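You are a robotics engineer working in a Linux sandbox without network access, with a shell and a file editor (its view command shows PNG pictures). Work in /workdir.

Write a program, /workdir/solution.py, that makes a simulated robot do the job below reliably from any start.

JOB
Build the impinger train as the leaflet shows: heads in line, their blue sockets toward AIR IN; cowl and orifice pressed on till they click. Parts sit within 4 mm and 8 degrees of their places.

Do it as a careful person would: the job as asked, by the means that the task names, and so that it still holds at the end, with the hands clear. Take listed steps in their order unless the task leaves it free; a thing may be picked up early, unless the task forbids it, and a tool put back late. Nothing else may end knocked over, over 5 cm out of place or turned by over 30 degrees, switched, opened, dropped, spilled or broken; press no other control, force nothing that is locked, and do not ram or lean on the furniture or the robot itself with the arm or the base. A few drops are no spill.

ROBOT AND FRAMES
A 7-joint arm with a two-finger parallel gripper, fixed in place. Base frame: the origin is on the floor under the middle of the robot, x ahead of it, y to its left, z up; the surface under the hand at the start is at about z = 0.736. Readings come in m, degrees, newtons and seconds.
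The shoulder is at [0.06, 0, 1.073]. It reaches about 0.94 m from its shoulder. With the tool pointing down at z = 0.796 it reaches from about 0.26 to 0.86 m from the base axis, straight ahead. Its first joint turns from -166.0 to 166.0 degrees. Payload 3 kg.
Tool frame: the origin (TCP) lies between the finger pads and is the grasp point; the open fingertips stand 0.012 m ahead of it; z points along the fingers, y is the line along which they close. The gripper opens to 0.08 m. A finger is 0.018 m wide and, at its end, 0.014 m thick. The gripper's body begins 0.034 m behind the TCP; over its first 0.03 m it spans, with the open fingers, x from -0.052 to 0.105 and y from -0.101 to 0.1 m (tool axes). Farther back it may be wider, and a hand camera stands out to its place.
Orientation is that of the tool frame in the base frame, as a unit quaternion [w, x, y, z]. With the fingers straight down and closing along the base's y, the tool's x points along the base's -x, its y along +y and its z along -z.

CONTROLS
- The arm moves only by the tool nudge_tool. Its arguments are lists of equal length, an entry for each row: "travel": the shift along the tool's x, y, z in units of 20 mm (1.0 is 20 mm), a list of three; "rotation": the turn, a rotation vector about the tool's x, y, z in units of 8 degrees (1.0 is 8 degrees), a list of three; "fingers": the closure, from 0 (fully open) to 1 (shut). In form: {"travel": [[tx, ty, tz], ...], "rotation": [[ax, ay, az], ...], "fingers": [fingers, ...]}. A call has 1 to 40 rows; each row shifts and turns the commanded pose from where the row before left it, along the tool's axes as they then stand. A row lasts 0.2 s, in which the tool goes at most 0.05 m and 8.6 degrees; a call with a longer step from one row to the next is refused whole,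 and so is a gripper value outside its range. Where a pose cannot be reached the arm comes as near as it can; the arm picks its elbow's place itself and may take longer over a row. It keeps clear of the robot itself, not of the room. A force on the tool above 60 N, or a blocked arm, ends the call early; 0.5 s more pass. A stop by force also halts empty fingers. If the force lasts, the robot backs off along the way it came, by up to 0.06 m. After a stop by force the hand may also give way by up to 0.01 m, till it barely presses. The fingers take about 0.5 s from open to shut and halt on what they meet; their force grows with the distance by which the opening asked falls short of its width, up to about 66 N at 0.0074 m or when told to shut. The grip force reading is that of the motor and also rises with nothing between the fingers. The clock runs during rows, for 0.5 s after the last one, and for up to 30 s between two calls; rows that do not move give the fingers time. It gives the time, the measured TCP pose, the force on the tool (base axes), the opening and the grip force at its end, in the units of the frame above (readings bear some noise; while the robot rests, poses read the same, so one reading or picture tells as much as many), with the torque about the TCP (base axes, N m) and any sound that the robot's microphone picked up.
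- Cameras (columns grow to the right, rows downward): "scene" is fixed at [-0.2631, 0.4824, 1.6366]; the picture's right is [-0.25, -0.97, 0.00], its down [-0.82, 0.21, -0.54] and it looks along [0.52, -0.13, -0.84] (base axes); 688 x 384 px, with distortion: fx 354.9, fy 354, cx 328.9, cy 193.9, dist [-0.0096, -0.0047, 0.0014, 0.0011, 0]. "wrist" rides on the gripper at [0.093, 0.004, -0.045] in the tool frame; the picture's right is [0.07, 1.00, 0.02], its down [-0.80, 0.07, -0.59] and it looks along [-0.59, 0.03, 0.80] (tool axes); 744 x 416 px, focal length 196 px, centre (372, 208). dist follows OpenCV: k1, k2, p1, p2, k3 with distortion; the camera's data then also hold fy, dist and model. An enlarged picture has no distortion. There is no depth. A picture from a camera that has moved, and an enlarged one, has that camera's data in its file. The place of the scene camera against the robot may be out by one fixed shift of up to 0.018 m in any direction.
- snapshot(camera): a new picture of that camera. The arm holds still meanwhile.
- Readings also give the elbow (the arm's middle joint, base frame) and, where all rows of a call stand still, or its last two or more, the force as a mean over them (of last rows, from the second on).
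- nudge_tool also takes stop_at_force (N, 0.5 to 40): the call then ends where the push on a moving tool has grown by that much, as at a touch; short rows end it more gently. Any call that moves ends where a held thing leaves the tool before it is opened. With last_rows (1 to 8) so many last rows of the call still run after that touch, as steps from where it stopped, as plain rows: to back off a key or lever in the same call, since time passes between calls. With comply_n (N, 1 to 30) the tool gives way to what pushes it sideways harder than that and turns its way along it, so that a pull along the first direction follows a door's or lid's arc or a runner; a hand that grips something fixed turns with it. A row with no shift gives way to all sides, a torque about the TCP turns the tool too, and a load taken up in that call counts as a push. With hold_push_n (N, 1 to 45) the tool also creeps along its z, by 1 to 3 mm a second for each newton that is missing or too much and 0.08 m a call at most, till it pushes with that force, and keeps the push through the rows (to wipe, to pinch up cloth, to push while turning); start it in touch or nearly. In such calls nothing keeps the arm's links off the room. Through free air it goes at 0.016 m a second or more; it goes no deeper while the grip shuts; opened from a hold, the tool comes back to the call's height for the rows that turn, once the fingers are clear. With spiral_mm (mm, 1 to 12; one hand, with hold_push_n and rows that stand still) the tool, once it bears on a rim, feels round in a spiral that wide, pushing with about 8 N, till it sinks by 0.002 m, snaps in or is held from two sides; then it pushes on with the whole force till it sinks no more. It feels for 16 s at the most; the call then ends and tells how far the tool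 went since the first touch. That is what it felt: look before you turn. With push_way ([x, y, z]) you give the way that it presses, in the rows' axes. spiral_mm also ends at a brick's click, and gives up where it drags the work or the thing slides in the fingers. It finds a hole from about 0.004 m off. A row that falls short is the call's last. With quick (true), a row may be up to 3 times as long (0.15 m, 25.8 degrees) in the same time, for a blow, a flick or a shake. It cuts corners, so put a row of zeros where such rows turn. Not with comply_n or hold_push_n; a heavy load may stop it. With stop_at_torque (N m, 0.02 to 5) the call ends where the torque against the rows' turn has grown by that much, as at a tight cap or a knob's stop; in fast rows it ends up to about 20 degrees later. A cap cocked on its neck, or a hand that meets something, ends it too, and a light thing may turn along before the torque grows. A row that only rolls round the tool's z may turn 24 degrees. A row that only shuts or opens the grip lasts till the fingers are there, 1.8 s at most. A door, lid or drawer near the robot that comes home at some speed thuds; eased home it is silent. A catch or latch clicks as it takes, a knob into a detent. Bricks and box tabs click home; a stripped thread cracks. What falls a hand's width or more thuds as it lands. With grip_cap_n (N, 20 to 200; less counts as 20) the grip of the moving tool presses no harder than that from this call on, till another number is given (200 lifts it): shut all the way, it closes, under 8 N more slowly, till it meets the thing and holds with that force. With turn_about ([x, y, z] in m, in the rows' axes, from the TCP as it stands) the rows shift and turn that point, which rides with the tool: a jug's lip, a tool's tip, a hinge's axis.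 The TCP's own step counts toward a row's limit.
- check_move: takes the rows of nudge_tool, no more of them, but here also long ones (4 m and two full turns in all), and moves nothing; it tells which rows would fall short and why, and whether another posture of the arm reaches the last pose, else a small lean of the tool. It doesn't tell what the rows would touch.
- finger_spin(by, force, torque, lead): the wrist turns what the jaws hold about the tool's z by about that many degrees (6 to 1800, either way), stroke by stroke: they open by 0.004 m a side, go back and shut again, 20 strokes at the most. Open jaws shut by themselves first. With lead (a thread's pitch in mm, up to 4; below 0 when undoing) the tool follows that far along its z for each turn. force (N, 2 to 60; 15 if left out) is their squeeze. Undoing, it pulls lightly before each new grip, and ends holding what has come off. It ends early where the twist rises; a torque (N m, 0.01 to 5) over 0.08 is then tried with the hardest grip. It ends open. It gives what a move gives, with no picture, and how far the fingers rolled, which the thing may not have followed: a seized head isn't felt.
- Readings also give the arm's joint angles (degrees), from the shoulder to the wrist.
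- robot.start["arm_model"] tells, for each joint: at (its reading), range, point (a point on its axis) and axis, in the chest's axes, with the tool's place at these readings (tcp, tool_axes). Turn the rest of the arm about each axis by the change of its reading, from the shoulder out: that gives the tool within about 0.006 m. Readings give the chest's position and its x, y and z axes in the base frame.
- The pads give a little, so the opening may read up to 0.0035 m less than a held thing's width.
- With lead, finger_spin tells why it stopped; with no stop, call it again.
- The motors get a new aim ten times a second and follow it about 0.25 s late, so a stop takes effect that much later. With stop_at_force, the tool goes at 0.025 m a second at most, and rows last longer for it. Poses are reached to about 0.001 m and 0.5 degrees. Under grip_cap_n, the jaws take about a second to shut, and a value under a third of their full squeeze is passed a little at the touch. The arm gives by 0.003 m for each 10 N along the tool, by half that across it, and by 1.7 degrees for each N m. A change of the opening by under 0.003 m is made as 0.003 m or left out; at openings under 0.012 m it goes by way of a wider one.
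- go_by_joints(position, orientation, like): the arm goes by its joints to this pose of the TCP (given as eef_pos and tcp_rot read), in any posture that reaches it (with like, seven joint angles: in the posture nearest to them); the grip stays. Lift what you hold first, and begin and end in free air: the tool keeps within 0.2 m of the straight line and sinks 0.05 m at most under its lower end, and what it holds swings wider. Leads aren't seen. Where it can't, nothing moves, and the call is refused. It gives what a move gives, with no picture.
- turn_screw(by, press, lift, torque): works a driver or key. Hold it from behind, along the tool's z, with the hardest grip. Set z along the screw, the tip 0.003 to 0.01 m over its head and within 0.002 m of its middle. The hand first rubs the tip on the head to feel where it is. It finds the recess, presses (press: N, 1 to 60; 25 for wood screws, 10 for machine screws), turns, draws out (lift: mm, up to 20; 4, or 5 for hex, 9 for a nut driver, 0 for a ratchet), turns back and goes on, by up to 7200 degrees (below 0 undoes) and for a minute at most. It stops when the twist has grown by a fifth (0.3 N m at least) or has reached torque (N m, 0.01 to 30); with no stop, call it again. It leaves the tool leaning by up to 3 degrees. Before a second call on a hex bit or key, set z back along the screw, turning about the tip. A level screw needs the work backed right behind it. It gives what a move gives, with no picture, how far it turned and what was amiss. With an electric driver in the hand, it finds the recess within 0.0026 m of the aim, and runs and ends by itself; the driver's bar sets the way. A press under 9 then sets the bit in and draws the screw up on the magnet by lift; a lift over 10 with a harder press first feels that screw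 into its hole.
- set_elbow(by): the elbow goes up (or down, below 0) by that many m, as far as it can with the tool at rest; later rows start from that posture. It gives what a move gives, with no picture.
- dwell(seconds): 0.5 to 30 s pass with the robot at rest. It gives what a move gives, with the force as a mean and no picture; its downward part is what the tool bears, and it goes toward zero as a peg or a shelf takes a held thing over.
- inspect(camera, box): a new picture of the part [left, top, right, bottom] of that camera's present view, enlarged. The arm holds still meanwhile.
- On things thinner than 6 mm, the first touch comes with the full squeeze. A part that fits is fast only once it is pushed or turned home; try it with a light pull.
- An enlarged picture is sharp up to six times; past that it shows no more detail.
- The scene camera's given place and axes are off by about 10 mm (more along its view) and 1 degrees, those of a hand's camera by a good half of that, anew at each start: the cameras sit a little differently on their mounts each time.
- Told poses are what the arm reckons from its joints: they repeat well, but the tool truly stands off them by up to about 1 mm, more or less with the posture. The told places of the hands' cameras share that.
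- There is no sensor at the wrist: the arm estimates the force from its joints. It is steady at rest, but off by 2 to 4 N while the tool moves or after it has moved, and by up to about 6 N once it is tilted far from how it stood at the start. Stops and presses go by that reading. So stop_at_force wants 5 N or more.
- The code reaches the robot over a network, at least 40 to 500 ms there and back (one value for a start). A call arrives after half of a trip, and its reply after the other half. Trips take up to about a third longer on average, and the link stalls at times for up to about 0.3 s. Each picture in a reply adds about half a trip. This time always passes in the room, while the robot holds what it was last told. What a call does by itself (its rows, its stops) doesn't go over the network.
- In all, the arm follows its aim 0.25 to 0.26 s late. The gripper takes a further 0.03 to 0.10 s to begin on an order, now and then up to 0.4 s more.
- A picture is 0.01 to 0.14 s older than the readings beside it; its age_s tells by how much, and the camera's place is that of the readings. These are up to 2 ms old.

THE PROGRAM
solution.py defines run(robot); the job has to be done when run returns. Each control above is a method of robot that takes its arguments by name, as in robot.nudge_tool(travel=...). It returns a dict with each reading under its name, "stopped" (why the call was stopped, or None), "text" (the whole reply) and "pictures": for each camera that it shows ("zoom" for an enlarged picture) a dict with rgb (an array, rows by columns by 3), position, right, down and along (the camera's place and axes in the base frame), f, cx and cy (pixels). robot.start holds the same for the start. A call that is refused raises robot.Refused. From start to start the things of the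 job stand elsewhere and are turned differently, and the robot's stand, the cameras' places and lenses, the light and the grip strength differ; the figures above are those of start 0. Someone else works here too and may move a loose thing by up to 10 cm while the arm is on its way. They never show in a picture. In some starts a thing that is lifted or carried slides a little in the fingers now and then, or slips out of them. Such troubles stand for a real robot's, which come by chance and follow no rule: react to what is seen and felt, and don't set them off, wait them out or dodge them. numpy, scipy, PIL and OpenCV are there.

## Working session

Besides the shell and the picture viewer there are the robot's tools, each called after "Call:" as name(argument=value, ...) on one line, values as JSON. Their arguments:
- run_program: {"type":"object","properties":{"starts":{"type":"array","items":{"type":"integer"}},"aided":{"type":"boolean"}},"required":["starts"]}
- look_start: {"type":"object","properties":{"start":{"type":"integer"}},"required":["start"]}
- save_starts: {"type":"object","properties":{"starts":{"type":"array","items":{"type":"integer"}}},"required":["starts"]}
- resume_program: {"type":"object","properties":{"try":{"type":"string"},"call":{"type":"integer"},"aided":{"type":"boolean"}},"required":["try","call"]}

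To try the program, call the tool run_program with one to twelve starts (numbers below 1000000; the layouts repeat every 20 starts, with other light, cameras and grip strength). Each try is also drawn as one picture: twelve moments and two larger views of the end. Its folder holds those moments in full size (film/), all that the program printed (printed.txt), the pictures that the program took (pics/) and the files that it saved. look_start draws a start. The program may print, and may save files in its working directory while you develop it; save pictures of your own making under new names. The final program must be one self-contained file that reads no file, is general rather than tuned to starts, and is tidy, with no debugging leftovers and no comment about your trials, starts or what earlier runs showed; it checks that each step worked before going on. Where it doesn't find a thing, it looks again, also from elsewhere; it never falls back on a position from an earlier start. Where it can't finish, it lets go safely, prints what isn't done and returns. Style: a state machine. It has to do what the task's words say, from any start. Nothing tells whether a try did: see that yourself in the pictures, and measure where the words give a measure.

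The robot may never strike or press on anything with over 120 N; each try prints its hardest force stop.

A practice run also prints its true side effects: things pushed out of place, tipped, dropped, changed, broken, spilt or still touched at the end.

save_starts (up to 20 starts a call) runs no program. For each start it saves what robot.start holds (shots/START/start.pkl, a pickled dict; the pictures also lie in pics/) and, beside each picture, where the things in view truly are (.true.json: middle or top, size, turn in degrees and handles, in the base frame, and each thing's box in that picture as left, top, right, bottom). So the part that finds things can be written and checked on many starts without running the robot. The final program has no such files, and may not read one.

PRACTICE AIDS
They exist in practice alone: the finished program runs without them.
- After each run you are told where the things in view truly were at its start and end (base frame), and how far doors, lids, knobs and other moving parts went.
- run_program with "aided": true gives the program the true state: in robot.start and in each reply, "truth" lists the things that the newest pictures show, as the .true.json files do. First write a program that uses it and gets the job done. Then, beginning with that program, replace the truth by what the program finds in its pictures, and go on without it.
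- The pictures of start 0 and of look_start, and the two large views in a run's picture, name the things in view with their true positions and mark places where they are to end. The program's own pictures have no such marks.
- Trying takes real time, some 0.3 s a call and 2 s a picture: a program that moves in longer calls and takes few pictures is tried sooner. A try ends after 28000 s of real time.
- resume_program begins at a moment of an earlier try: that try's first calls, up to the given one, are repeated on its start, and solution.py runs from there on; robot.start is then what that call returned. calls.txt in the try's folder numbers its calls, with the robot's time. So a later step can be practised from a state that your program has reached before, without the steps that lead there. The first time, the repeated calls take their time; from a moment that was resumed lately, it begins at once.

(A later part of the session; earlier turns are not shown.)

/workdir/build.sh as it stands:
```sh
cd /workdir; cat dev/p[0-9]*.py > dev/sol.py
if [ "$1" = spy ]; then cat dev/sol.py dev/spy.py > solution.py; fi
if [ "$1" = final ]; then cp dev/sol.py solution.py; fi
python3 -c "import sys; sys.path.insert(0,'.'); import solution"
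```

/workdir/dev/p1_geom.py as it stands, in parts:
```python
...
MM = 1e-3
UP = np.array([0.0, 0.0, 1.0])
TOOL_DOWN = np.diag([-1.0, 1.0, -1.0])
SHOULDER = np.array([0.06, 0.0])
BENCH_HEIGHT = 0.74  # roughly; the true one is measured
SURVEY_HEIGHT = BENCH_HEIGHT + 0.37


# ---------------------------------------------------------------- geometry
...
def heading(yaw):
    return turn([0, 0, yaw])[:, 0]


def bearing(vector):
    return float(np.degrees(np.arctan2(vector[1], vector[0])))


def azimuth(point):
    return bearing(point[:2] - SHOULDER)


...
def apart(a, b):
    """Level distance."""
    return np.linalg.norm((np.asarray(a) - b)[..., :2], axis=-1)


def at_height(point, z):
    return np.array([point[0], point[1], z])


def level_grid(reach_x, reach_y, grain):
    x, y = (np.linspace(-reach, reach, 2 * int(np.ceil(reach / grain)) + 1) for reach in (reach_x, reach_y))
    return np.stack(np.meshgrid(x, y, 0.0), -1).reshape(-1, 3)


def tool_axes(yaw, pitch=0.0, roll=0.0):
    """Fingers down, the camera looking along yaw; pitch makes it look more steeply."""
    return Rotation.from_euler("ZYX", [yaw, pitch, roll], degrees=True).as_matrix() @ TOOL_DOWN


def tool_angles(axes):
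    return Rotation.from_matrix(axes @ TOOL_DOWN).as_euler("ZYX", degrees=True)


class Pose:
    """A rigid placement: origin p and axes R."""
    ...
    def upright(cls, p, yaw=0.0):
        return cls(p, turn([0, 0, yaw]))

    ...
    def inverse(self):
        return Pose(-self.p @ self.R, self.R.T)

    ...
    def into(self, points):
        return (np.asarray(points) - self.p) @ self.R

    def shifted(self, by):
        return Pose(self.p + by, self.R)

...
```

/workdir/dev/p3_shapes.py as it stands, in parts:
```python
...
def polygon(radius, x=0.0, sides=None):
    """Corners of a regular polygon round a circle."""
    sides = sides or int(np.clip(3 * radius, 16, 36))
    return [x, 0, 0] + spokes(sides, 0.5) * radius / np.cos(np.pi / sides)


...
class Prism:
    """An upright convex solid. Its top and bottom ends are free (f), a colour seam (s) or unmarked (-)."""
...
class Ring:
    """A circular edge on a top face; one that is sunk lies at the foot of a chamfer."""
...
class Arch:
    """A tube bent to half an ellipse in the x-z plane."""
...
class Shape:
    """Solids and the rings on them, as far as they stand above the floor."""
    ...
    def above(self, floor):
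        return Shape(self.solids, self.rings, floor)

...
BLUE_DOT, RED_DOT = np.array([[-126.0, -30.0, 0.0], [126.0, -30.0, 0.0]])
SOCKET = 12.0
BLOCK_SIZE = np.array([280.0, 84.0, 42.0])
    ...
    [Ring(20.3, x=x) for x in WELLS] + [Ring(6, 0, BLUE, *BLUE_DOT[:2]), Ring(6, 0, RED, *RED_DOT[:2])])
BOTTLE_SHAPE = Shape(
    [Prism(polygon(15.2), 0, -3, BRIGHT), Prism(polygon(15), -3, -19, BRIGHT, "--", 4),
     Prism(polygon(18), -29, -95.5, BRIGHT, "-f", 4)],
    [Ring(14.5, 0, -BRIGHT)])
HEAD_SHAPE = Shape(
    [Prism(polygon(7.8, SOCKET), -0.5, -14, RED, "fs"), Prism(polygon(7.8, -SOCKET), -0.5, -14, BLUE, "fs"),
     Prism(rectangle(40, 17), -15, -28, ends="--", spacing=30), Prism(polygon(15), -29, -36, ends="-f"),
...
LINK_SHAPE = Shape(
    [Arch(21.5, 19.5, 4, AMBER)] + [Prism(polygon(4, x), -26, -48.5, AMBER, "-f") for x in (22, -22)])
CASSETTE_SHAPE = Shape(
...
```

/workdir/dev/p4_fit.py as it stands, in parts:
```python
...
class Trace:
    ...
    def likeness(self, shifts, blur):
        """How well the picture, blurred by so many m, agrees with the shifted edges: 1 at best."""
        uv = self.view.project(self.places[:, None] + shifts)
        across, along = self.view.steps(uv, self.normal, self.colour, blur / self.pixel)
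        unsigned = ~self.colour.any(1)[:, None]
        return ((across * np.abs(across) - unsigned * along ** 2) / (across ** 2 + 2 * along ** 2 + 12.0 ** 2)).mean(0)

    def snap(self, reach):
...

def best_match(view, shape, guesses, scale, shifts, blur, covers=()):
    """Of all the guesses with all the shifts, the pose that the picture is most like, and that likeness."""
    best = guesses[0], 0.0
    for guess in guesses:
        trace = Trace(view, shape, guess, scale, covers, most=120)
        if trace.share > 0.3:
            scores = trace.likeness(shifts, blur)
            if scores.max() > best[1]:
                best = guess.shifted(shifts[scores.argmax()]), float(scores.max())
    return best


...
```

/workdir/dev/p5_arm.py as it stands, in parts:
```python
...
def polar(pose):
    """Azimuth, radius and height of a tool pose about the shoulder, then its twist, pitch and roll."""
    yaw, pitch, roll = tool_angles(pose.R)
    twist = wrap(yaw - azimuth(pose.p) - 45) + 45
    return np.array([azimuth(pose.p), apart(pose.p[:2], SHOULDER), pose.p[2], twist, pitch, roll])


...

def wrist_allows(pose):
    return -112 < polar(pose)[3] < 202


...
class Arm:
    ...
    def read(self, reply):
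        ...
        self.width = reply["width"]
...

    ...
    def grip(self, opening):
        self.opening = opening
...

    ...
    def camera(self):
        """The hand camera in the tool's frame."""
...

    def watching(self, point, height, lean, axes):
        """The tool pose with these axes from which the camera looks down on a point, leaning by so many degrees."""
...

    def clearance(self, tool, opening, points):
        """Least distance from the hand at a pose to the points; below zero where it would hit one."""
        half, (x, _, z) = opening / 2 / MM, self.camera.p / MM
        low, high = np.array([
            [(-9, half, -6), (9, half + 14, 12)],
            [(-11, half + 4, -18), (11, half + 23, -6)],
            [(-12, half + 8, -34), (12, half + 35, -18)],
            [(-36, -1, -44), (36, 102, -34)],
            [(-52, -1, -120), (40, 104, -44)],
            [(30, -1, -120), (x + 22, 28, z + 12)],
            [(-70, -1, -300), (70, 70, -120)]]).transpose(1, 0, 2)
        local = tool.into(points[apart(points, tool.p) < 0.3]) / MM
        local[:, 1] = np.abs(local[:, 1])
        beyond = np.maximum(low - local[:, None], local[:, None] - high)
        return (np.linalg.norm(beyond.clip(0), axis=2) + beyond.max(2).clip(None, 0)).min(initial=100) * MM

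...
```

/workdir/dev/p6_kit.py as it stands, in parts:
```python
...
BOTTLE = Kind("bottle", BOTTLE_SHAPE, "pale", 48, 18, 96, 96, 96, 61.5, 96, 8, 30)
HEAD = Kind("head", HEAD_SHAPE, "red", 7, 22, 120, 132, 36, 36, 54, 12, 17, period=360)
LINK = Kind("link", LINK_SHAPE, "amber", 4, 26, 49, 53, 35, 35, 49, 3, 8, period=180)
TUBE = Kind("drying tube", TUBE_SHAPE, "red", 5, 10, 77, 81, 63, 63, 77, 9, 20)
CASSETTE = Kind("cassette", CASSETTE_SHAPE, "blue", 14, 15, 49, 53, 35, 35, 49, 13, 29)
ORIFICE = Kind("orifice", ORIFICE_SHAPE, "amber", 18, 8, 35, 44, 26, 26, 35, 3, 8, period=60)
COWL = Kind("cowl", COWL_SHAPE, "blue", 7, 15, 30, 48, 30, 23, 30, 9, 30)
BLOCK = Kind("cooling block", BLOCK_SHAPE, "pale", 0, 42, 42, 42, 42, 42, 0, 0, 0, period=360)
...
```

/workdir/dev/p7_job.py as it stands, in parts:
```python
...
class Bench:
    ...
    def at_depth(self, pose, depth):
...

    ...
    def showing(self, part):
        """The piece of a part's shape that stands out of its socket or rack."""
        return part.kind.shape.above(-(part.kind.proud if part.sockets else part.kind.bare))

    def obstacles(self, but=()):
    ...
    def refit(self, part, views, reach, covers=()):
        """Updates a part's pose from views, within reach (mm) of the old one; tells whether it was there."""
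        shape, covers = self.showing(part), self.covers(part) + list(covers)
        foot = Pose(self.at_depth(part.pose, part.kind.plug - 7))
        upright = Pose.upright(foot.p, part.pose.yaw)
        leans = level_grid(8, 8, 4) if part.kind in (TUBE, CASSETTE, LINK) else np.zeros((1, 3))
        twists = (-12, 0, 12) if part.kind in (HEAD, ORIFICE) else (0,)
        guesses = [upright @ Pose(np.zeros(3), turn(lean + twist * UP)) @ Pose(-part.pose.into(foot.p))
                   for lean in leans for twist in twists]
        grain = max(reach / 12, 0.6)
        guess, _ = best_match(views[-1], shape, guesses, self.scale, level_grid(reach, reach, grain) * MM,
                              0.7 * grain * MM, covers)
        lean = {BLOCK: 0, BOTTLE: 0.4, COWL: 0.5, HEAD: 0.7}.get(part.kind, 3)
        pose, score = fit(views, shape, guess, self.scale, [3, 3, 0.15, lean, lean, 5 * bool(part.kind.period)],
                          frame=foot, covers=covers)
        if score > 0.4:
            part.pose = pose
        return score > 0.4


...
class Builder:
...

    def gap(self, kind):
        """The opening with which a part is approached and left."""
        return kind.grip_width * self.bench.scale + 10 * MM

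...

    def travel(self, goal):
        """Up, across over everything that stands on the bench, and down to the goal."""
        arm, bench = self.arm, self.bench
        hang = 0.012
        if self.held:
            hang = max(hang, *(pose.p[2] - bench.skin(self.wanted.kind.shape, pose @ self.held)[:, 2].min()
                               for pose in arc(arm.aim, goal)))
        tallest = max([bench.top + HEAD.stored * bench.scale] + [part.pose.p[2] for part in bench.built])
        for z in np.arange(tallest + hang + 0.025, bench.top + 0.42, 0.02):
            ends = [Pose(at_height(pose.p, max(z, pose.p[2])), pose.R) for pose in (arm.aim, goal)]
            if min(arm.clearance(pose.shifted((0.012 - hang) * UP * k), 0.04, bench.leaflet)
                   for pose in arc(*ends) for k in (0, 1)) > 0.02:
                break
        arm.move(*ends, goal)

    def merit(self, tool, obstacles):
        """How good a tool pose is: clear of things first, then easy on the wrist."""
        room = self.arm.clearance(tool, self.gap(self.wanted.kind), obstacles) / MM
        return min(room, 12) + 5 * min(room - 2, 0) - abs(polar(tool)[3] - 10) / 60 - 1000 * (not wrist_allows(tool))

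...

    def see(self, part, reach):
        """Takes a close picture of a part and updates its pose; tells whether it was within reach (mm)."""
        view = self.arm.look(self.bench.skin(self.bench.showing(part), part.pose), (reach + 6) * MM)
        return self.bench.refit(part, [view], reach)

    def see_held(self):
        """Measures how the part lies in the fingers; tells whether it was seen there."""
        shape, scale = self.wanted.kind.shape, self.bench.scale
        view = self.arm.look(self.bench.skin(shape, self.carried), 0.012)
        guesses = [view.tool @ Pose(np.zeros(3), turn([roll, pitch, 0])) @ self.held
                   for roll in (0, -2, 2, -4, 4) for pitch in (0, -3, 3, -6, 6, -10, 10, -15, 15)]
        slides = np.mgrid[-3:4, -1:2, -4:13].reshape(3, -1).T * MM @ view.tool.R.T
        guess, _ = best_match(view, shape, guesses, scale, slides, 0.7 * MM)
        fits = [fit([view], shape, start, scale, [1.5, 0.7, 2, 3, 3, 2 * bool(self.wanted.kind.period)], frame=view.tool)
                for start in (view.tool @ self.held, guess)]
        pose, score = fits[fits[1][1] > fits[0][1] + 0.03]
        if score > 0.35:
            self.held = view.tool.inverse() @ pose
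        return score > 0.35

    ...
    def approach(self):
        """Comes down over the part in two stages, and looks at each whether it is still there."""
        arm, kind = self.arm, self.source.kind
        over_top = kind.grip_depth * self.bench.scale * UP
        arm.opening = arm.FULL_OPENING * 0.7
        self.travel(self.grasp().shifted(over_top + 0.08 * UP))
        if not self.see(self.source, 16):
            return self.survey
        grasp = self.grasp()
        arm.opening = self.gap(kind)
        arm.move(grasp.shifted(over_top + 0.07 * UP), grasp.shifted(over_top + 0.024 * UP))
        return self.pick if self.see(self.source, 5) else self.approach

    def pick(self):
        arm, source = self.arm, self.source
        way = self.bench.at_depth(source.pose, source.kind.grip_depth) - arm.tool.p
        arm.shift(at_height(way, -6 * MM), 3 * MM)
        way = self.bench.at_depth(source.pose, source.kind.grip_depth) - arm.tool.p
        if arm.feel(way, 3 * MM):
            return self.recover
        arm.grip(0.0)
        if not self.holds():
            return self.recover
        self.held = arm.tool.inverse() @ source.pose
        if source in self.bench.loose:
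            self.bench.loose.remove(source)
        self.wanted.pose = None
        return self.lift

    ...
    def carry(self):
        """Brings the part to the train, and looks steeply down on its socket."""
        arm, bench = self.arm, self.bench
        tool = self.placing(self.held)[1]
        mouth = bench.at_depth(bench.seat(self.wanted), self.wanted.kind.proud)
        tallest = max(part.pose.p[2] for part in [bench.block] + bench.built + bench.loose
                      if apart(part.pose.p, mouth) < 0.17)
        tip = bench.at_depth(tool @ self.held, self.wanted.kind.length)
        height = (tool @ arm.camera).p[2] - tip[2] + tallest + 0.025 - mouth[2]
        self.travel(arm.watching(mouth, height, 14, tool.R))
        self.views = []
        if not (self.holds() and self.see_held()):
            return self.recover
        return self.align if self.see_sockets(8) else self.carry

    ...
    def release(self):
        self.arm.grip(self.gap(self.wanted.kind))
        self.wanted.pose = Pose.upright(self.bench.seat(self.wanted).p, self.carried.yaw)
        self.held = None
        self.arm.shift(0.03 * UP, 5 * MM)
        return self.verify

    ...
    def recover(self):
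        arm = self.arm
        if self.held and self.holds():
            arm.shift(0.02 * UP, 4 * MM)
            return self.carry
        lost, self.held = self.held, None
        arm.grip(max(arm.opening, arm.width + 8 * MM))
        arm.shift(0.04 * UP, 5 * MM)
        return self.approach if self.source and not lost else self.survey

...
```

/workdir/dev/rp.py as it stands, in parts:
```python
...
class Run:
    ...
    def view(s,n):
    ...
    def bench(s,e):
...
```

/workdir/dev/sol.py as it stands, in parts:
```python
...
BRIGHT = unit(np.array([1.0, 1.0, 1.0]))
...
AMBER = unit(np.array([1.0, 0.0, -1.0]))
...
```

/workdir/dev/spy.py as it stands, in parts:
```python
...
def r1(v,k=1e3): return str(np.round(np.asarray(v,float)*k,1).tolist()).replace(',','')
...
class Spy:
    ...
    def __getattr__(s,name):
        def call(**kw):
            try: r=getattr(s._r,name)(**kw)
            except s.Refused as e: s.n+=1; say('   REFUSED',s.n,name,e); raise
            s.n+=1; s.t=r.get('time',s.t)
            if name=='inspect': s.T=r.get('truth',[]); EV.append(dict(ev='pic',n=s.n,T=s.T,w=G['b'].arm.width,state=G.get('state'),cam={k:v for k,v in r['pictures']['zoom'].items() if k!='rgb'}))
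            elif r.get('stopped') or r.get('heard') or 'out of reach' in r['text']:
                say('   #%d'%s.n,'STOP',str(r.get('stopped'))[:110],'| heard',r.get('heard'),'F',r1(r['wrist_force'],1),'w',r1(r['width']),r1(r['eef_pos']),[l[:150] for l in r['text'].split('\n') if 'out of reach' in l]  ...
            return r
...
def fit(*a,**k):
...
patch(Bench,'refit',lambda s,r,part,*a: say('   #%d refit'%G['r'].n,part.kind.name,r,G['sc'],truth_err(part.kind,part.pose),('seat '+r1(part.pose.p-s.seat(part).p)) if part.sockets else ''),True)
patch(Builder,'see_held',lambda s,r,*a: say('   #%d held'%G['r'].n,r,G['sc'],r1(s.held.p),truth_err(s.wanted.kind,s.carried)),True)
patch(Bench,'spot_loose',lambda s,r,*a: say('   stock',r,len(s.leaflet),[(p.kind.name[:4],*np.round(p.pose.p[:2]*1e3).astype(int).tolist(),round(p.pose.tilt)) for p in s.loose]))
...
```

```bash
cd /workdir && cat > ed.py <<'E'
def sub(f,a,b,n=1):
    f='/workdir/dev/'+f; s=open(f).read(); assert s.count(a)>=1,('missing',f,a[:60]); assert n==0 or s.count(a)==n,('count',s.count(a),a[:60]); open(f,'w').write(s.replace(a,b))
def block(f,start,end,new):
    f='/workdir/dev/'+f; s=open(f).read(); a=s.index(start); b=s.index(end,a+len(start)) if end else len(s); open(f,'w').write(s[:a]+new+s[b:])
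E
python3 - <<'E'
from ed import *
sub('p3_shapes.py','SOCKET = 12.0','SOCKET = 13.0')
sub('p3_shapes.py','polygon(7.8, SOCKET), -0.5','polygon(7.9, SOCKET), -0.7'); sub('p3_shapes.py','polygon(7.8, -SOCKET), -0.5','polygon(7.9, -SOCKET), -0.7')
sub('p3_shapes.py','[Arch(21.5, 19.5, 4, AMBER)] + [Prism(polygon(4, x), -26, -48.5, AMBER, "-f") for x in (22, -22)]','[Arch(21, 19, 3.75, AMBER)] + [Prism(polygon(3.95, x), -22.75, -47, ends="-f") for x in (21, -21)]')
sub('p3_shapes.py','[Ring(14.5, 0, -BRIGHT)]','[Ring(14.6, 0, -BRIGHT), Ring(11.7, -1.9, -BRIGHT, sunk=True)]')
sub('p3_shapes.py','BOTTLE_SHAPE = Shape(','BOTTLE_SHAPE = Shape(')
sub('p6_kit.py','4, 26, 49, 53, 35, 35, 49, 3, 8','4, 26, 47.7, 51.7, 33.7, 33.7, 47.7, 2, 8')
sub('p4_fit.py','''        return ((across * np.abs(across) - unsigned * along ** 2) / (across ** 2 + 2 * along ** 2 + 12.0 ** 2)).mean(0)
''','''        agreement = (across * np.abs(across) - unsigned * along ** 2) / (across ** 2 + 2 * along ** 2 + 12.0 ** 2)
        rarity = ((self.normal @ self.normal.T) ** 16).sum(1) ** -0.5
        return rarity @ agreement / rarity.sum()
''')
sub('p1_geom.py','SHOULDER = np.array([0.06, 0.0])','SHOULDER = np.array([0.06, 0.0, 1.073])')
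sub('p1_geom.py','bearing(point[:2] - SHOULDER)','bearing(point - SHOULDER)')
sub('p5_arm.py','apart(pose.p[:2], SHOULDER)','apart(pose.p, SHOULDER)')
block('p5_arm.py','def wrist_allows','def arc','''def overreach(pose):
    """By how much the arm is too short for a tool pose."""
    x, y, z = pose.into(SHOULDER)
    return max(np.hypot(np.hypot(x, y) - 0.088, z + 0.2015) - 0.711, 0.0)


def reachable(pose):
    return -112 < polar(pose)[3] < 202 and not overreach(pose)


def drawn_in(pose):
    """The pose, moved toward the robot as far as its reach calls for."""
    return pose.shifted(-1.1 * overreach(pose) * heading(azimuth(pose.p)))


''')
sub('p7_job.py','''        return part.kind.shape.above(-(part.kind.proud if part.sockets else part.kind.bare))
''','''        if part.sockets:
            return part.kind.shape.above(-4 if part.kind is BOTTLE else -part.kind.proud)
        return part.kind.shape.above(-part.kind.bare)
''')
block('p7_job.py','        lean = {BLOCK: 0','        if score > 0.4:','''        lean = 3 if wobbly else 0 if part.kind is BLOCK else 0.2
        pose, score = fit_either(views, shape, part.pose, guess, self.scale,
                                 [3, 3, 0.1, lean, lean, 4 * bool(part.kind.period)], foot, covers)
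''')
sub('p7_job.py','''        leans = level_grid(8, 8, 4) if part.kind in (TUBE, CASSETTE, LINK) else np.zeros((1, 3))
''','''        wobbly = part.kind in (TUBE, CASSETTE) or (part.sockets and part.kind in (ORIFICE, COWL))
        leans = level_grid(8, 8, 4) if wobbly else np.zeros((1, 3))
''')
sub('p4_fit.py','def best_match(','''def fit_either(views, shape, old, new, scale, spread, frame, covers=()):
    """The fit from the old pose, unless that from the new guess is clearly better."""
    kept, moved = (fit(views, shape, guess, scale, spread, 1.5, frame, covers) for guess in (old, new))
    return moved if moved[1] > kept[1] + 0.05 else kept


def best_match(''')
block('p7_job.py','        fits = [fit([view]','        if score > 0.35:','''        pose, score = fit_either([view], shape, view.tool @ self.held, guess, scale,
                                 [1, 0.7, 1, 3, 1, 2 * bool(self.wanted.kind.period)], view.tool)
''')
sub('p7_job.py','ends = [Pose(at_height(pose.p, max(z, pose.p[2])), pose.R) for pose in (arm.aim, goal)]','ends = [drawn_in(Pose(at_height(pose.p, max(z, pose.p[2])), pose.R)) for pose in (arm.aim, goal)]')
block('p7_job.py','    def gap(self, kind):','    def travel','''    def span(self, held):
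        """The part's width between the fingers, when it is held like this."""
        kind = self.wanted.kind
        lengthwise = kind in (HEAD, LINK) and abs(held.R[1, 0]) > 0.7
        return (2 * kind.radius if lengthwise else kind.grip_width) * self.bench.scale

    def holds(self):
        return bool(self.held) and abs(self.arm.width + MM - self.span(self.held)) < 3.5 * MM

''')
block('p7_job.py','    def merit(','    def see(self','''    def merit(self, tool, held, obstacles):
        """How good a tool pose is: within reach, then clear of things, then easy on the wrist."""
        room = self.arm.clearance(tool, self.span(held) + SLACK, obstacles) / MM
        in_reach = reachable(tool) and reachable(tool.shifted(0.11 * UP))
        return 1000 * in_reach + min(room, 12) + 5 * min(room - 2, 0) - abs(polar(tool)[3] - 10) / 60

    def placing(self, held):
        """Merit and tool pose of the best way to bring a part, held like this, to its seat."""
        kind, seat = self.wanted.kind, self.bench.seat(self.wanted)
        obstacles = self.bench.obstacles(but=[self.source, self.wanted] + [host for host, _ in self.wanted.sockets])
        tools = [Pose.upright(seat.p, seat.yaw + twist) @ held.inverse()
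                 for twist in np.arange(0, 360, kind.period if kind in (HEAD, LINK) else 15)]
        return max(((self.merit(tool, held, obstacles), tool) for tool in tools), key=lambda option: option[0])

    def grasp(self):
        """The best tool pose for picking the source up; the hand leans only where it could not reach otherwise."""
        kind, pose = self.source.kind, self.source.pose
        middle = self.bench.at_depth(pose, kind.grip_depth)
        obstacles = self.bench.obstacles(but=[self.source])
        options = []
        for twist in range(0, 360, {HEAD: 90, LINK: 180}.get(kind, 10)):
            for pitch in range(-30, 31, 5) if apart(middle, SHOULDER) > 0.77 else [0]:
                tool = Pose(middle, tool_axes(pose.yaw + twist, pitch))
                held = tool.inverse() @ pose
                merit = self.merit(tool, held, obstacles) - abs(pitch) - self.span(held) / MM
                options.append((merit + (self.placing(held)[0] if kind is HEAD else 0), tool))
        return max(options, key=lambda option: option[0])[1]

''')
sub('p7_job.py','        arm.opening = self.gap(kind)\n','        arm.opening = self.span(grasp.inverse() @ self.source.pose) + SLACK\n')
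sub('p7_job.py','''        if not self.holds():
            return self.recover
        self.held = arm.tool.inverse() @ source.pose
''','''        self.held = arm.tool.inverse() @ source.pose
        if not self.holds():
            self.held = None
            return self.recover
''')
sub('p7_job.py','self.arm.grip(self.gap(self.wanted.kind))','self.arm.grip(self.span(self.held) + SLACK)')
sub('p7_job.py','if self.held and self.holds():','if self.holds():')
sub('p7_job.py','self.travel(arm.watching(mouth, height, 14, tool.R))','self.travel(arm.watching(mouth, height, self.steepest(tool.R, height), tool.R))')
sub('p7_job.py','    def see(self, part','''    def steepest(self, axes, height):
        """The least lean at which the camera, so high above them, has the sockets and their parts in view."""
        extent = (0.07 if self.wanted.kind is LINK else 0.03) / height
        return max(np.degrees(np.arctan(self.arm.near_edge(axes) + extent)), 12.0)

    def see(self, part''')
sub('p5_arm.py','    def clearance(','''    def near_edge(self, axes):
        """Tangent of the lean at which the camera's view begins."""
        ray = axes @ self.camera.R @ [0, -self.lens.centre[1] / self.lens.f[1], 1]
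        return ray @ heading(tool_angles(axes)[0]) / -ray[2]

    def clearance(''')
sub('p6_kit.py','"red", 7, 22, 120','"red", 7, 21, 120'); sub('p6_kit.py','"amber", 4, 26,','"amber", 4, 25,')
sub('p1_geom.py','SURVEY_HEIGHT = BENCH_HEIGHT + 0.37\n','SURVEY_HEIGHT = BENCH_HEIGHT + 0.37\nSLACK = 9 * MM  # how much wider than a part the fingers open\n')
sub('spy.py',"str(r.get('stopped'))[:110]","str(r.get('stopped')).replace('the force on the tool changed by as much as was asked; the commanded pose now lies on the','touch'+' '*200)[:150].strip()")
sub('spy.py',"r1(s.held.p),truth_err","r1(s.held.p),r1(np.degrees(s.held.R[:2,2]),1),truth_err")
E
bash build.sh spy
```

```text
(no output)
```

Call:
run_program(starts=[20,21,22,24,25,30], aided=true)

```text
start 20: the program ran to its end; ended at 300 s after 191 calls; force stops 0; side effects: imp bottle is still touched; picture: runs/010_start20/film.png
truly, at the start (base frame, m): impinger head middle [0.163, 0.722, 0.81], turned -55.0 degrees; impinger bottle middle [0.108, 0.609, 0.785], turned -69.0 degrees; impinger head middle [0.208, 0.68, 0.81], turned -141.0 degrees; impinger bottle middle [0.158, 0.495, 0.785], turned -7.0 degrees; impinger head middle [0.253, 0.638, 0.81], turned -100.0 degrees; impinger bottle middle [0.19, 0.391, 0.785], turned -22.0 degrees; impinger head middle [0.298, 0.596, 0.81], turned -44.0 degrees; amber link tube middle [0.462, 0.135, 0.765], turned 111.0 degrees; amber link tube middle [0.491, 0.059, 0.765], turned 111.0 degrees; amber link tube middle [0.52, -0.018, 0.765], turned 111.0 degrees; inlet filter cassette middle [0.527, 0.169, 0.765], turned 2.0 degrees; drying tube middle [0.571, 0.057, 0.78], turned 112.0 degrees; inlet cowl middle [0.527, 0.1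, 0.77], turned 146.0 degrees; brass orifice middle [0.592, 0.001, 0.763], turned -156.0 degrees; cooling block middle [0.325, 0.363, 0.758], turned -95.0 degrees; impinger head stand middle [0.23, 0.659, 0.785], turned -43.0 degrees
truly, at the end (base frame, m): impinger bottle middle [0.33, 0.458, 0.869], turned -55.0 degrees; impinger head middle [0.163, 0.722, 0.81], turned -55.0 degrees; impinger bottle middle [0.328, 0.398, 0.793], turned -89.0 degrees; impinger head middle [0.208, 0.68, 0.81], turned -141.0 degrees; impinger bottle middle [0.323, 0.329, 0.793], turned -42.0 degrees; impinger head middle [0.253, 0.638, 0.81], turned -100.0 degrees; impinger bottle middle [0.316, 0.259, 0.793], turned -42.0 degrees; impinger head middle [0.298, 0.596, 0.81], turned -44.0 degrees; amber link tube middle [0.462, 0.135, 0.765], turned 111.0 degrees; amber link tube middle [0.491, 0.059, 0.765], turned 111.0 degrees; amber link tube middle [0.52, -0.018, 0.765], turned 111.0 degrees; inlet filter cassette middle [0.527, 0.169, 0.765], turned 2.0 degrees; drying tube middle [0.571, 0.057, 0.78], turned 112.0 degrees; inlet cowl middle [0.527, 0.1, 0.77], turned 146.0 degrees; brass orifice middle [0.592, 0.001, 0.763], turned -156.0 degrees; cooling block middle [0.325, 0.363, 0.758], turned -95.0 degrees
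Not done: carry bottle, head, head, head, head, link, link, link, drying tube, cassette, orifice, cowl
again: [('carry', 3, 9), ('align', 3, 8), ('recover', 3, 3), ('insert', 3, 5)]

start 21: the program ran to its end; ended at 603 s after 399 calls; force stops 0; side effects: imp bend is still touched; picture: runs/010_start21/film.png
truly, at the start (base frame, m): impinger bottle middle [0.355, 0.422, 0.783], turned -83.0 degrees; impinger head middle [0.613, 0.525, 0.809], turned -63.0 degrees; impinger bottle middle [0.432, 0.428, 0.783], turned -108.0 degrees; impinger head middle [0.603, 0.461, 0.809], turned -127.0 degrees; impinger bottle middle [0.345, 0.358, 0.783], turned -48.0 degrees; impinger head middle [0.594, 0.396, 0.809], turned -124.0 degrees; impinger bottle middle [0.441, 0.333, 0.783], turned -66.0 degrees; impinger head middle [0.584, 0.332, 0.809], turned 23.0 degrees; amber link tube middle [0.402, -0.197, 0.762], turned 116.0 degrees; amber link tube middle [0.44, -0.275, 0.762], turned 116.0 degrees; amber link tube middle [0.478, -0.352, 0.762], turned 116.0 degrees; inlet filter cassette middle [0.468, -0.155, 0.762], turned -131.0 degrees; drying tube middle [0.524, -0.269, 0.777], turned 143.0 degrees; inlet cowl middle [0.491, -0.226, 0.767], turned -172.0 degrees; brass orifice middle [0.552, -0.326, 0.76], turned 64.0 degrees; impinger head stand middle [0.598, 0.428, 0.783], turned -98.0 degrees
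truly, at the end (base frame, m): impinger bottle middle [0.411, 0.137, 0.791], turned -139.0 degrees; impinger head middle [0.411, 0.138, 0.817], turned -41.0 degrees; impinger bottle middle [0.467, 0.088, 0.791], turned -149.0 degrees; impinger head middle [0.467, 0.088, 0.817], turned -41.0 degrees; impinger bottle middle [0.522, 0.041, 0.791], turned -72.0 degrees; impinger head middle [0.522, 0.04, 0.817], turned -41.0 degrees; impinger bottle middle [0.577, -0.008, 0.791], turned -107.0 degrees; impinger head middle [0.577, -0.008, 0.817], turned -41.0 degrees; amber link tube middle [0.439, 0.112, 0.924], turned 138.0 degrees; amber link tube middle [0.44, -0.275, 0.762], turned 116.0 degrees; amber link tube middle [0.478, -0.352, 0.762], turned 116.0 degrees; inlet filter cassette middle [0.468, -0.155, 0.762], turned -131.0 degrees; drying tube middle [0.524, -0.269, 0.777], turned 143.0 degrees; inlet cowl middle [0.491, -0.226, 0.767], turned -172.0 degrees; brass orifice middle [0.552, -0.326, 0.76], turned 64.0 degrees; cooling block middle [0.494, 0.064, 0.754], turned -41.0 degrees
Not done: carry link, link, link, drying tube, cassette, orifice, cowl
again: [('approach', 1, 2), ('pick', 1, 2), ('lift', 1, 2), ('carry', 1, 2), ('choose', 1, 2), ('carry', 4, 3), ('align', 4, 3), ('carry', 5, 4), ('align', 5, 4), ('carry', 8, 9), ('align', 8, 8), ('insert', 8, 8)]

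start 22: the program ran to its end; ended at 813 s after 477 calls; force stops 0; side effects: none; picture: runs/010_start22/film.png
truly, at the start (base frame, m): impinger bottle middle [0.254, 0.622, 0.792], turned -58.0 degrees; impinger head middle [0.25, 0.821, 0.816], turned 107.0 degrees; impinger bottle middle [0.299, 0.547, 0.792], turned -31.0 degrees; impinger head middle [0.275, 0.766, 0.816], turned 37.0 degrees; impinger bottle middle [0.202, 0.4, 0.792], turned -20.0 degrees; impinger head middle [0.3, 0.711, 0.816], turned -76.0 degrees; impinger bottle middle [0.21, 0.543, 0.792], turned -6.0 degrees; impinger head middle [0.325, 0.656, 0.816], turned 111.0 degrees; amber link tube middle [0.498, 0.149, 0.772], turned 131.0 degrees; amber link tube middle [0.551, 0.088, 0.772], turned 131.0 degrees; amber link tube middle [0.603, 0.027, 0.772], turned 131.0 degrees; inlet filter cassette middle [0.548, 0.203, 0.773], turned -13.0 degrees; drying tube middle [0.625, 0.113, 0.787], turned -101.0 degrees; inlet cowl middle [0.584, 0.146, 0.777], turned 61.0 degrees; brass orifice middle [0.664, 0.069, 0.771], turned 124.0 degrees; fittings holder middle [0.578, 0.112, 0.753], turned -49.0 degrees
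truly, at the end (base frame, m): impinger bottle middle [0.312, 0.407, 0.799], turned -5.0 degrees; impinger head middle [0.312, 0.408, 0.823], turned -35.0 degrees; impinger bottle middle [0.424, 0.327, 0.799], turned -21.0 degrees; impinger head middle [0.368, 0.368, 0.823], turned -34.0 degrees; impinger bottle middle [0.479, 0.287, 0.799], turned -56.0 degrees; impinger head middle [0.424, 0.327, 0.823], turned -36.0 degrees; impinger bottle middle [0.368, 0.368, 0.799], turned 3.0 degrees; impinger head middle [0.479, 0.287, 0.823], turned -35.0 degrees; amber link tube middle [0.34, 0.388, 0.894], turned -36.0 degrees; amber link tube middle [0.396, 0.348, 0.894], turned -37.0 degrees; amber link tube middle [0.451, 0.307, 0.894], turned 145.0 degrees; inlet filter cassette middle [0.302, 0.416, 0.894], turned -139.0 degrees; drying tube middle [0.489, 0.284, 0.909], turned -77.0 degrees; inlet cowl middle [0.302, 0.416, 0.927], turned 131.0 degrees; brass orifice middle [0.487, 0.29, 0.955], turned 157.0 degrees; cooling block middle [0.396, 0.348, 0.765], turned -36.0 degrees
The impinger train is built.
again: [('survey', None, 2), ('take_stock', None, 2), ('carry', 7, 6), ('align', 7, 6)]

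start 24: the program ran to its end; ended at 643 s after 429 calls; force stops 0; side effects: none; picture: runs/010_start24/film.png
truly, at the start (base frame, m): impinger bottle middle [0.303, 0.403, 0.789], turned -76.0 degrees; impinger head middle [0.481, 0.579, 0.811], turned 121.0 degrees; impinger bottle middle [0.279, 0.506, 0.789], turned -85.0 degrees; impinger head middle [0.487, 0.523, 0.811], turned -169.0 degrees; impinger bottle middle [0.324, 0.358, 0.789], turned -63.0 degrees; impinger head middle [0.492, 0.467, 0.811], turned 27.0 degrees; impinger bottle middle [0.42, 0.385, 0.789], turned -52.0 degrees; impinger head middle [0.497, 0.411, 0.811], turned 76.0 degrees; amber link tube middle [0.607, -0.061, 0.77], turned 104.0 degrees; amber link tube middle [0.625, -0.133, 0.77], turned 104.0 degrees; amber link tube middle [0.643, -0.206, 0.77], turned 104.0 degrees; inlet filter cassette middle [0.671, -0.037, 0.77], turned -33.0 degrees; drying tube middle [0.697, -0.145, 0.784], turned -112.0 degrees; inlet cowl middle [0.681, -0.104, 0.775], turned 91.0 degrees; brass orifice middle [0.71, -0.197, 0.769], turned 158.0 degrees; cooling block middle [0.503, 0.118, 0.763], turned -71.0 degrees
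truly, at the end (base frame, m): impinger bottle middle [0.492, 0.148, 0.795], turned -87.0 degrees; impinger head middle [0.472, 0.208, 0.818], turned -70.0 degrees; impinger bottle middle [0.472, 0.208, 0.795], turned -111.0 degrees; impinger head middle [0.492, 0.148, 0.818], turned -70.0 degrees; impinger bottle middle [0.513, 0.088, 0.795], turned -88.0 degrees; impinger head middle [0.513, 0.088, 0.818], turned -71.0 degrees; impinger bottle middle [0.533, 0.027, 0.795], turned -64.0 degrees; impinger head middle [0.533, 0.027, 0.818], turned -73.0 degrees; amber link tube middle [0.482, 0.178, 0.884], turned 108.0 degrees; amber link tube middle [0.503, 0.118, 0.884], turned -71.0 degrees; amber link tube middle [0.524, 0.058, 0.884], turned 108.0 degrees; inlet filter cassette middle [0.469, 0.22, 0.884], turned 46.0 degrees; drying tube middle [0.536, 0.015, 0.897], turned -94.0 degrees; inlet cowl middle [0.47, 0.222, 0.914], turned 154.0 degrees; brass orifice middle [0.536, 0.015, 0.941], turned 177.0 degrees; cooling block middle [0.503, 0.118, 0.763], turned -71.0 degrees
The impinger train is built.
again: [('carry', 7, 2), ('align', 7, 2), ('carry', 9, 2), ('align', 9, 2), ('insert', 9, 2)]

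start 25: the program ran to its end; ended at 284 s after 190 calls; force stops 0; side effects: imp head is still touched; picture: runs/010_start25/film.png
truly, at the start (base frame, m): impinger bottle middle [0.477, 0.539, 0.796], turned -93.0 degrees; impinger head middle [0.629, 0.489, 0.821], turned 28.0 degrees; impinger bottle middle [0.352, 0.407, 0.796], turned -66.0 degrees; impinger head middle [0.62, 0.428, 0.821], turned 107.0 degrees; impinger bottle middle [0.507, 0.358, 0.796], turned -126.0 degrees; impinger head middle [0.611, 0.366, 0.821], turned 93.0 degrees; impinger bottle middle [0.422, 0.219, 0.796], turned -45.0 degrees; impinger head middle [0.602, 0.305, 0.821], turned -174.0 degrees; amber link tube middle [0.553, -0.171, 0.776], turned 100.0 degrees; amber link tube middle [0.568, -0.252, 0.776], turned 100.0 degrees; amber link tube middle [0.583, -0.334, 0.776], turned 100.0 degrees; inlet filter cassette middle [0.625, -0.149, 0.776], turned -34.0 degrees; drying tube middle [0.647, -0.269, 0.791], turned -179.0 degrees; inlet cowl middle [0.638, -0.219, 0.781], turned -13.0 degrees; brass orifice middle [0.658, -0.328, 0.774], turned -133.0 degrees; cooling block middle [0.492, 0.112, 0.768], turned -115.0 degrees
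truly, at the end (base frame, m): impinger bottle middle [0.538, 0.207, 0.804], turned -118.0 degrees; impinger head middle [0.629, 0.489, 0.821], turned 28.0 degrees; impinger bottle middle [0.507, 0.143, 0.804], turned -92.0 degrees; impinger head middle [0.62, 0.428, 0.821], turned 107.0 degrees; impinger bottle middle [0.477, 0.08, 0.804], turned -121.0 degrees; impinger head middle [0.611, 0.366, 0.821], turned 93.0 degrees; impinger bottle middle [0.447, 0.016, 0.804], turned -70.0 degrees; impinger head middle [0.461, 0.061, 0.941], turned -115.0 degrees; amber link tube middle [0.553, -0.171, 0.776], turned 100.0 degrees; amber link tube middle [0.568, -0.252, 0.776], turned 100.0 degrees; amber link tube middle [0.583, -0.334, 0.776], turned 100.0 degrees; inlet filter cassette middle [0.625, -0.149, 0.776], turned -34.0 degrees; drying tube middle [0.647, -0.269, 0.791], turned -179.0 degrees; inlet cowl middle [0.638, -0.219, 0.781], turned -13.0 degrees; brass orifice middle [0.658, -0.328, 0.774], turned -133.0 degrees; cooling block middle [0.492, 0.112, 0.768], turned -115.0 degrees
Not done: carry head, head, head, head, link, link, link, drying tube, cassette, orifice, cowl
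again: [('approach', 4, 2), ('pick', 4, 2), ('lift', 4, 2), ('carry', 4, 9)]

start 30: the program ran to its end; ended at 347 s after 248 calls; force stops 0; side effects: imp head is still touched; picture: runs/010_start30/film.png
truly, at the start (base frame, m): impinger bottle middle [0.152, 0.654, 0.792], turned -28.0 degrees; impinger head middle [0.169, 0.805, 0.817], turned -56.0 degrees; impinger bottle middle [0.04, 0.647, 0.792], turned -38.0 degrees; impinger head middle [0.21, 0.757, 0.817], turned -135.0 degrees; impinger bottle middle [0.09, 0.575, 0.792], turned -2.0 degrees; impinger head middle [0.251, 0.709, 0.817], turned -130.0 degrees; impinger bottle middle [0.209, 0.528, 0.792], turned -43.0 degrees; impinger head middle [0.291, 0.661, 0.817], turned -108.0 degrees; amber link tube middle [0.557, 0.256, 0.771], turned 94.0 degrees; amber link tube middle [0.563, 0.173, 0.771], turned 94.0 degrees; amber link tube middle [0.569, 0.089, 0.771], turned -85.0 degrees; inlet filter cassette middle [0.631, 0.27, 0.771], turned -52.0 degrees; drying tube middle [0.64, 0.147, 0.786], turned 146.0 degrees; inlet cowl middle [0.642, 0.201, 0.776], turned 130.0 degrees; brass orifice middle [0.645, 0.086, 0.769], turned -159.0 degrees; cooling block middle [0.423, 0.398, 0.763], turned -90.0 degrees
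truly, at the end (base frame, m): impinger bottle middle [0.424, 0.363, 0.799], turned -43.0 degrees; impinger head middle [0.169, 0.805, 0.817], turned -56.0 degrees; impinger bottle middle [0.423, 0.505, 0.799], turned -66.0 degrees; impinger head middle [0.21, 0.757, 0.817], turned -135.0 degrees; impinger bottle middle [0.423, 0.433, 0.799], turned -47.0 degrees; impinger head middle [0.424, 0.364, 0.926], turned -89.0 degrees; impinger bottle middle [0.424, 0.291, 0.799], turned -73.0 degrees; impinger head middle [0.424, 0.29, 0.824], turned -90.0 degrees; amber link tube middle [0.557, 0.256, 0.771], turned 94.0 degrees; amber link tube middle [0.563, 0.173, 0.771], turned 94.0 degrees; amber link tube middle [0.569, 0.089, 0.771], turned -85.0 degrees; inlet filter cassette middle [0.631, 0.27, 0.771], turned -52.0 degrees; drying tube middle [0.64, 0.147, 0.786], turned 146.0 degrees; inlet cowl middle [0.642, 0.201, 0.776], turned 130.0 degrees; brass orifice middle [0.645, 0.086, 0.769], turned -159.0 degrees; cooling block middle [0.423, 0.398, 0.763], turned -90.0 degrees
Not done: carry head, head, head, link, link, link, drying tube, cassette, orifice, cowl
again: [('survey', None, 2), ('take_stock', None, 2), ('carry', 4, 3), ('align', 4, 3), ('carry', 5, 9), ('align', 5, 8)]
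```

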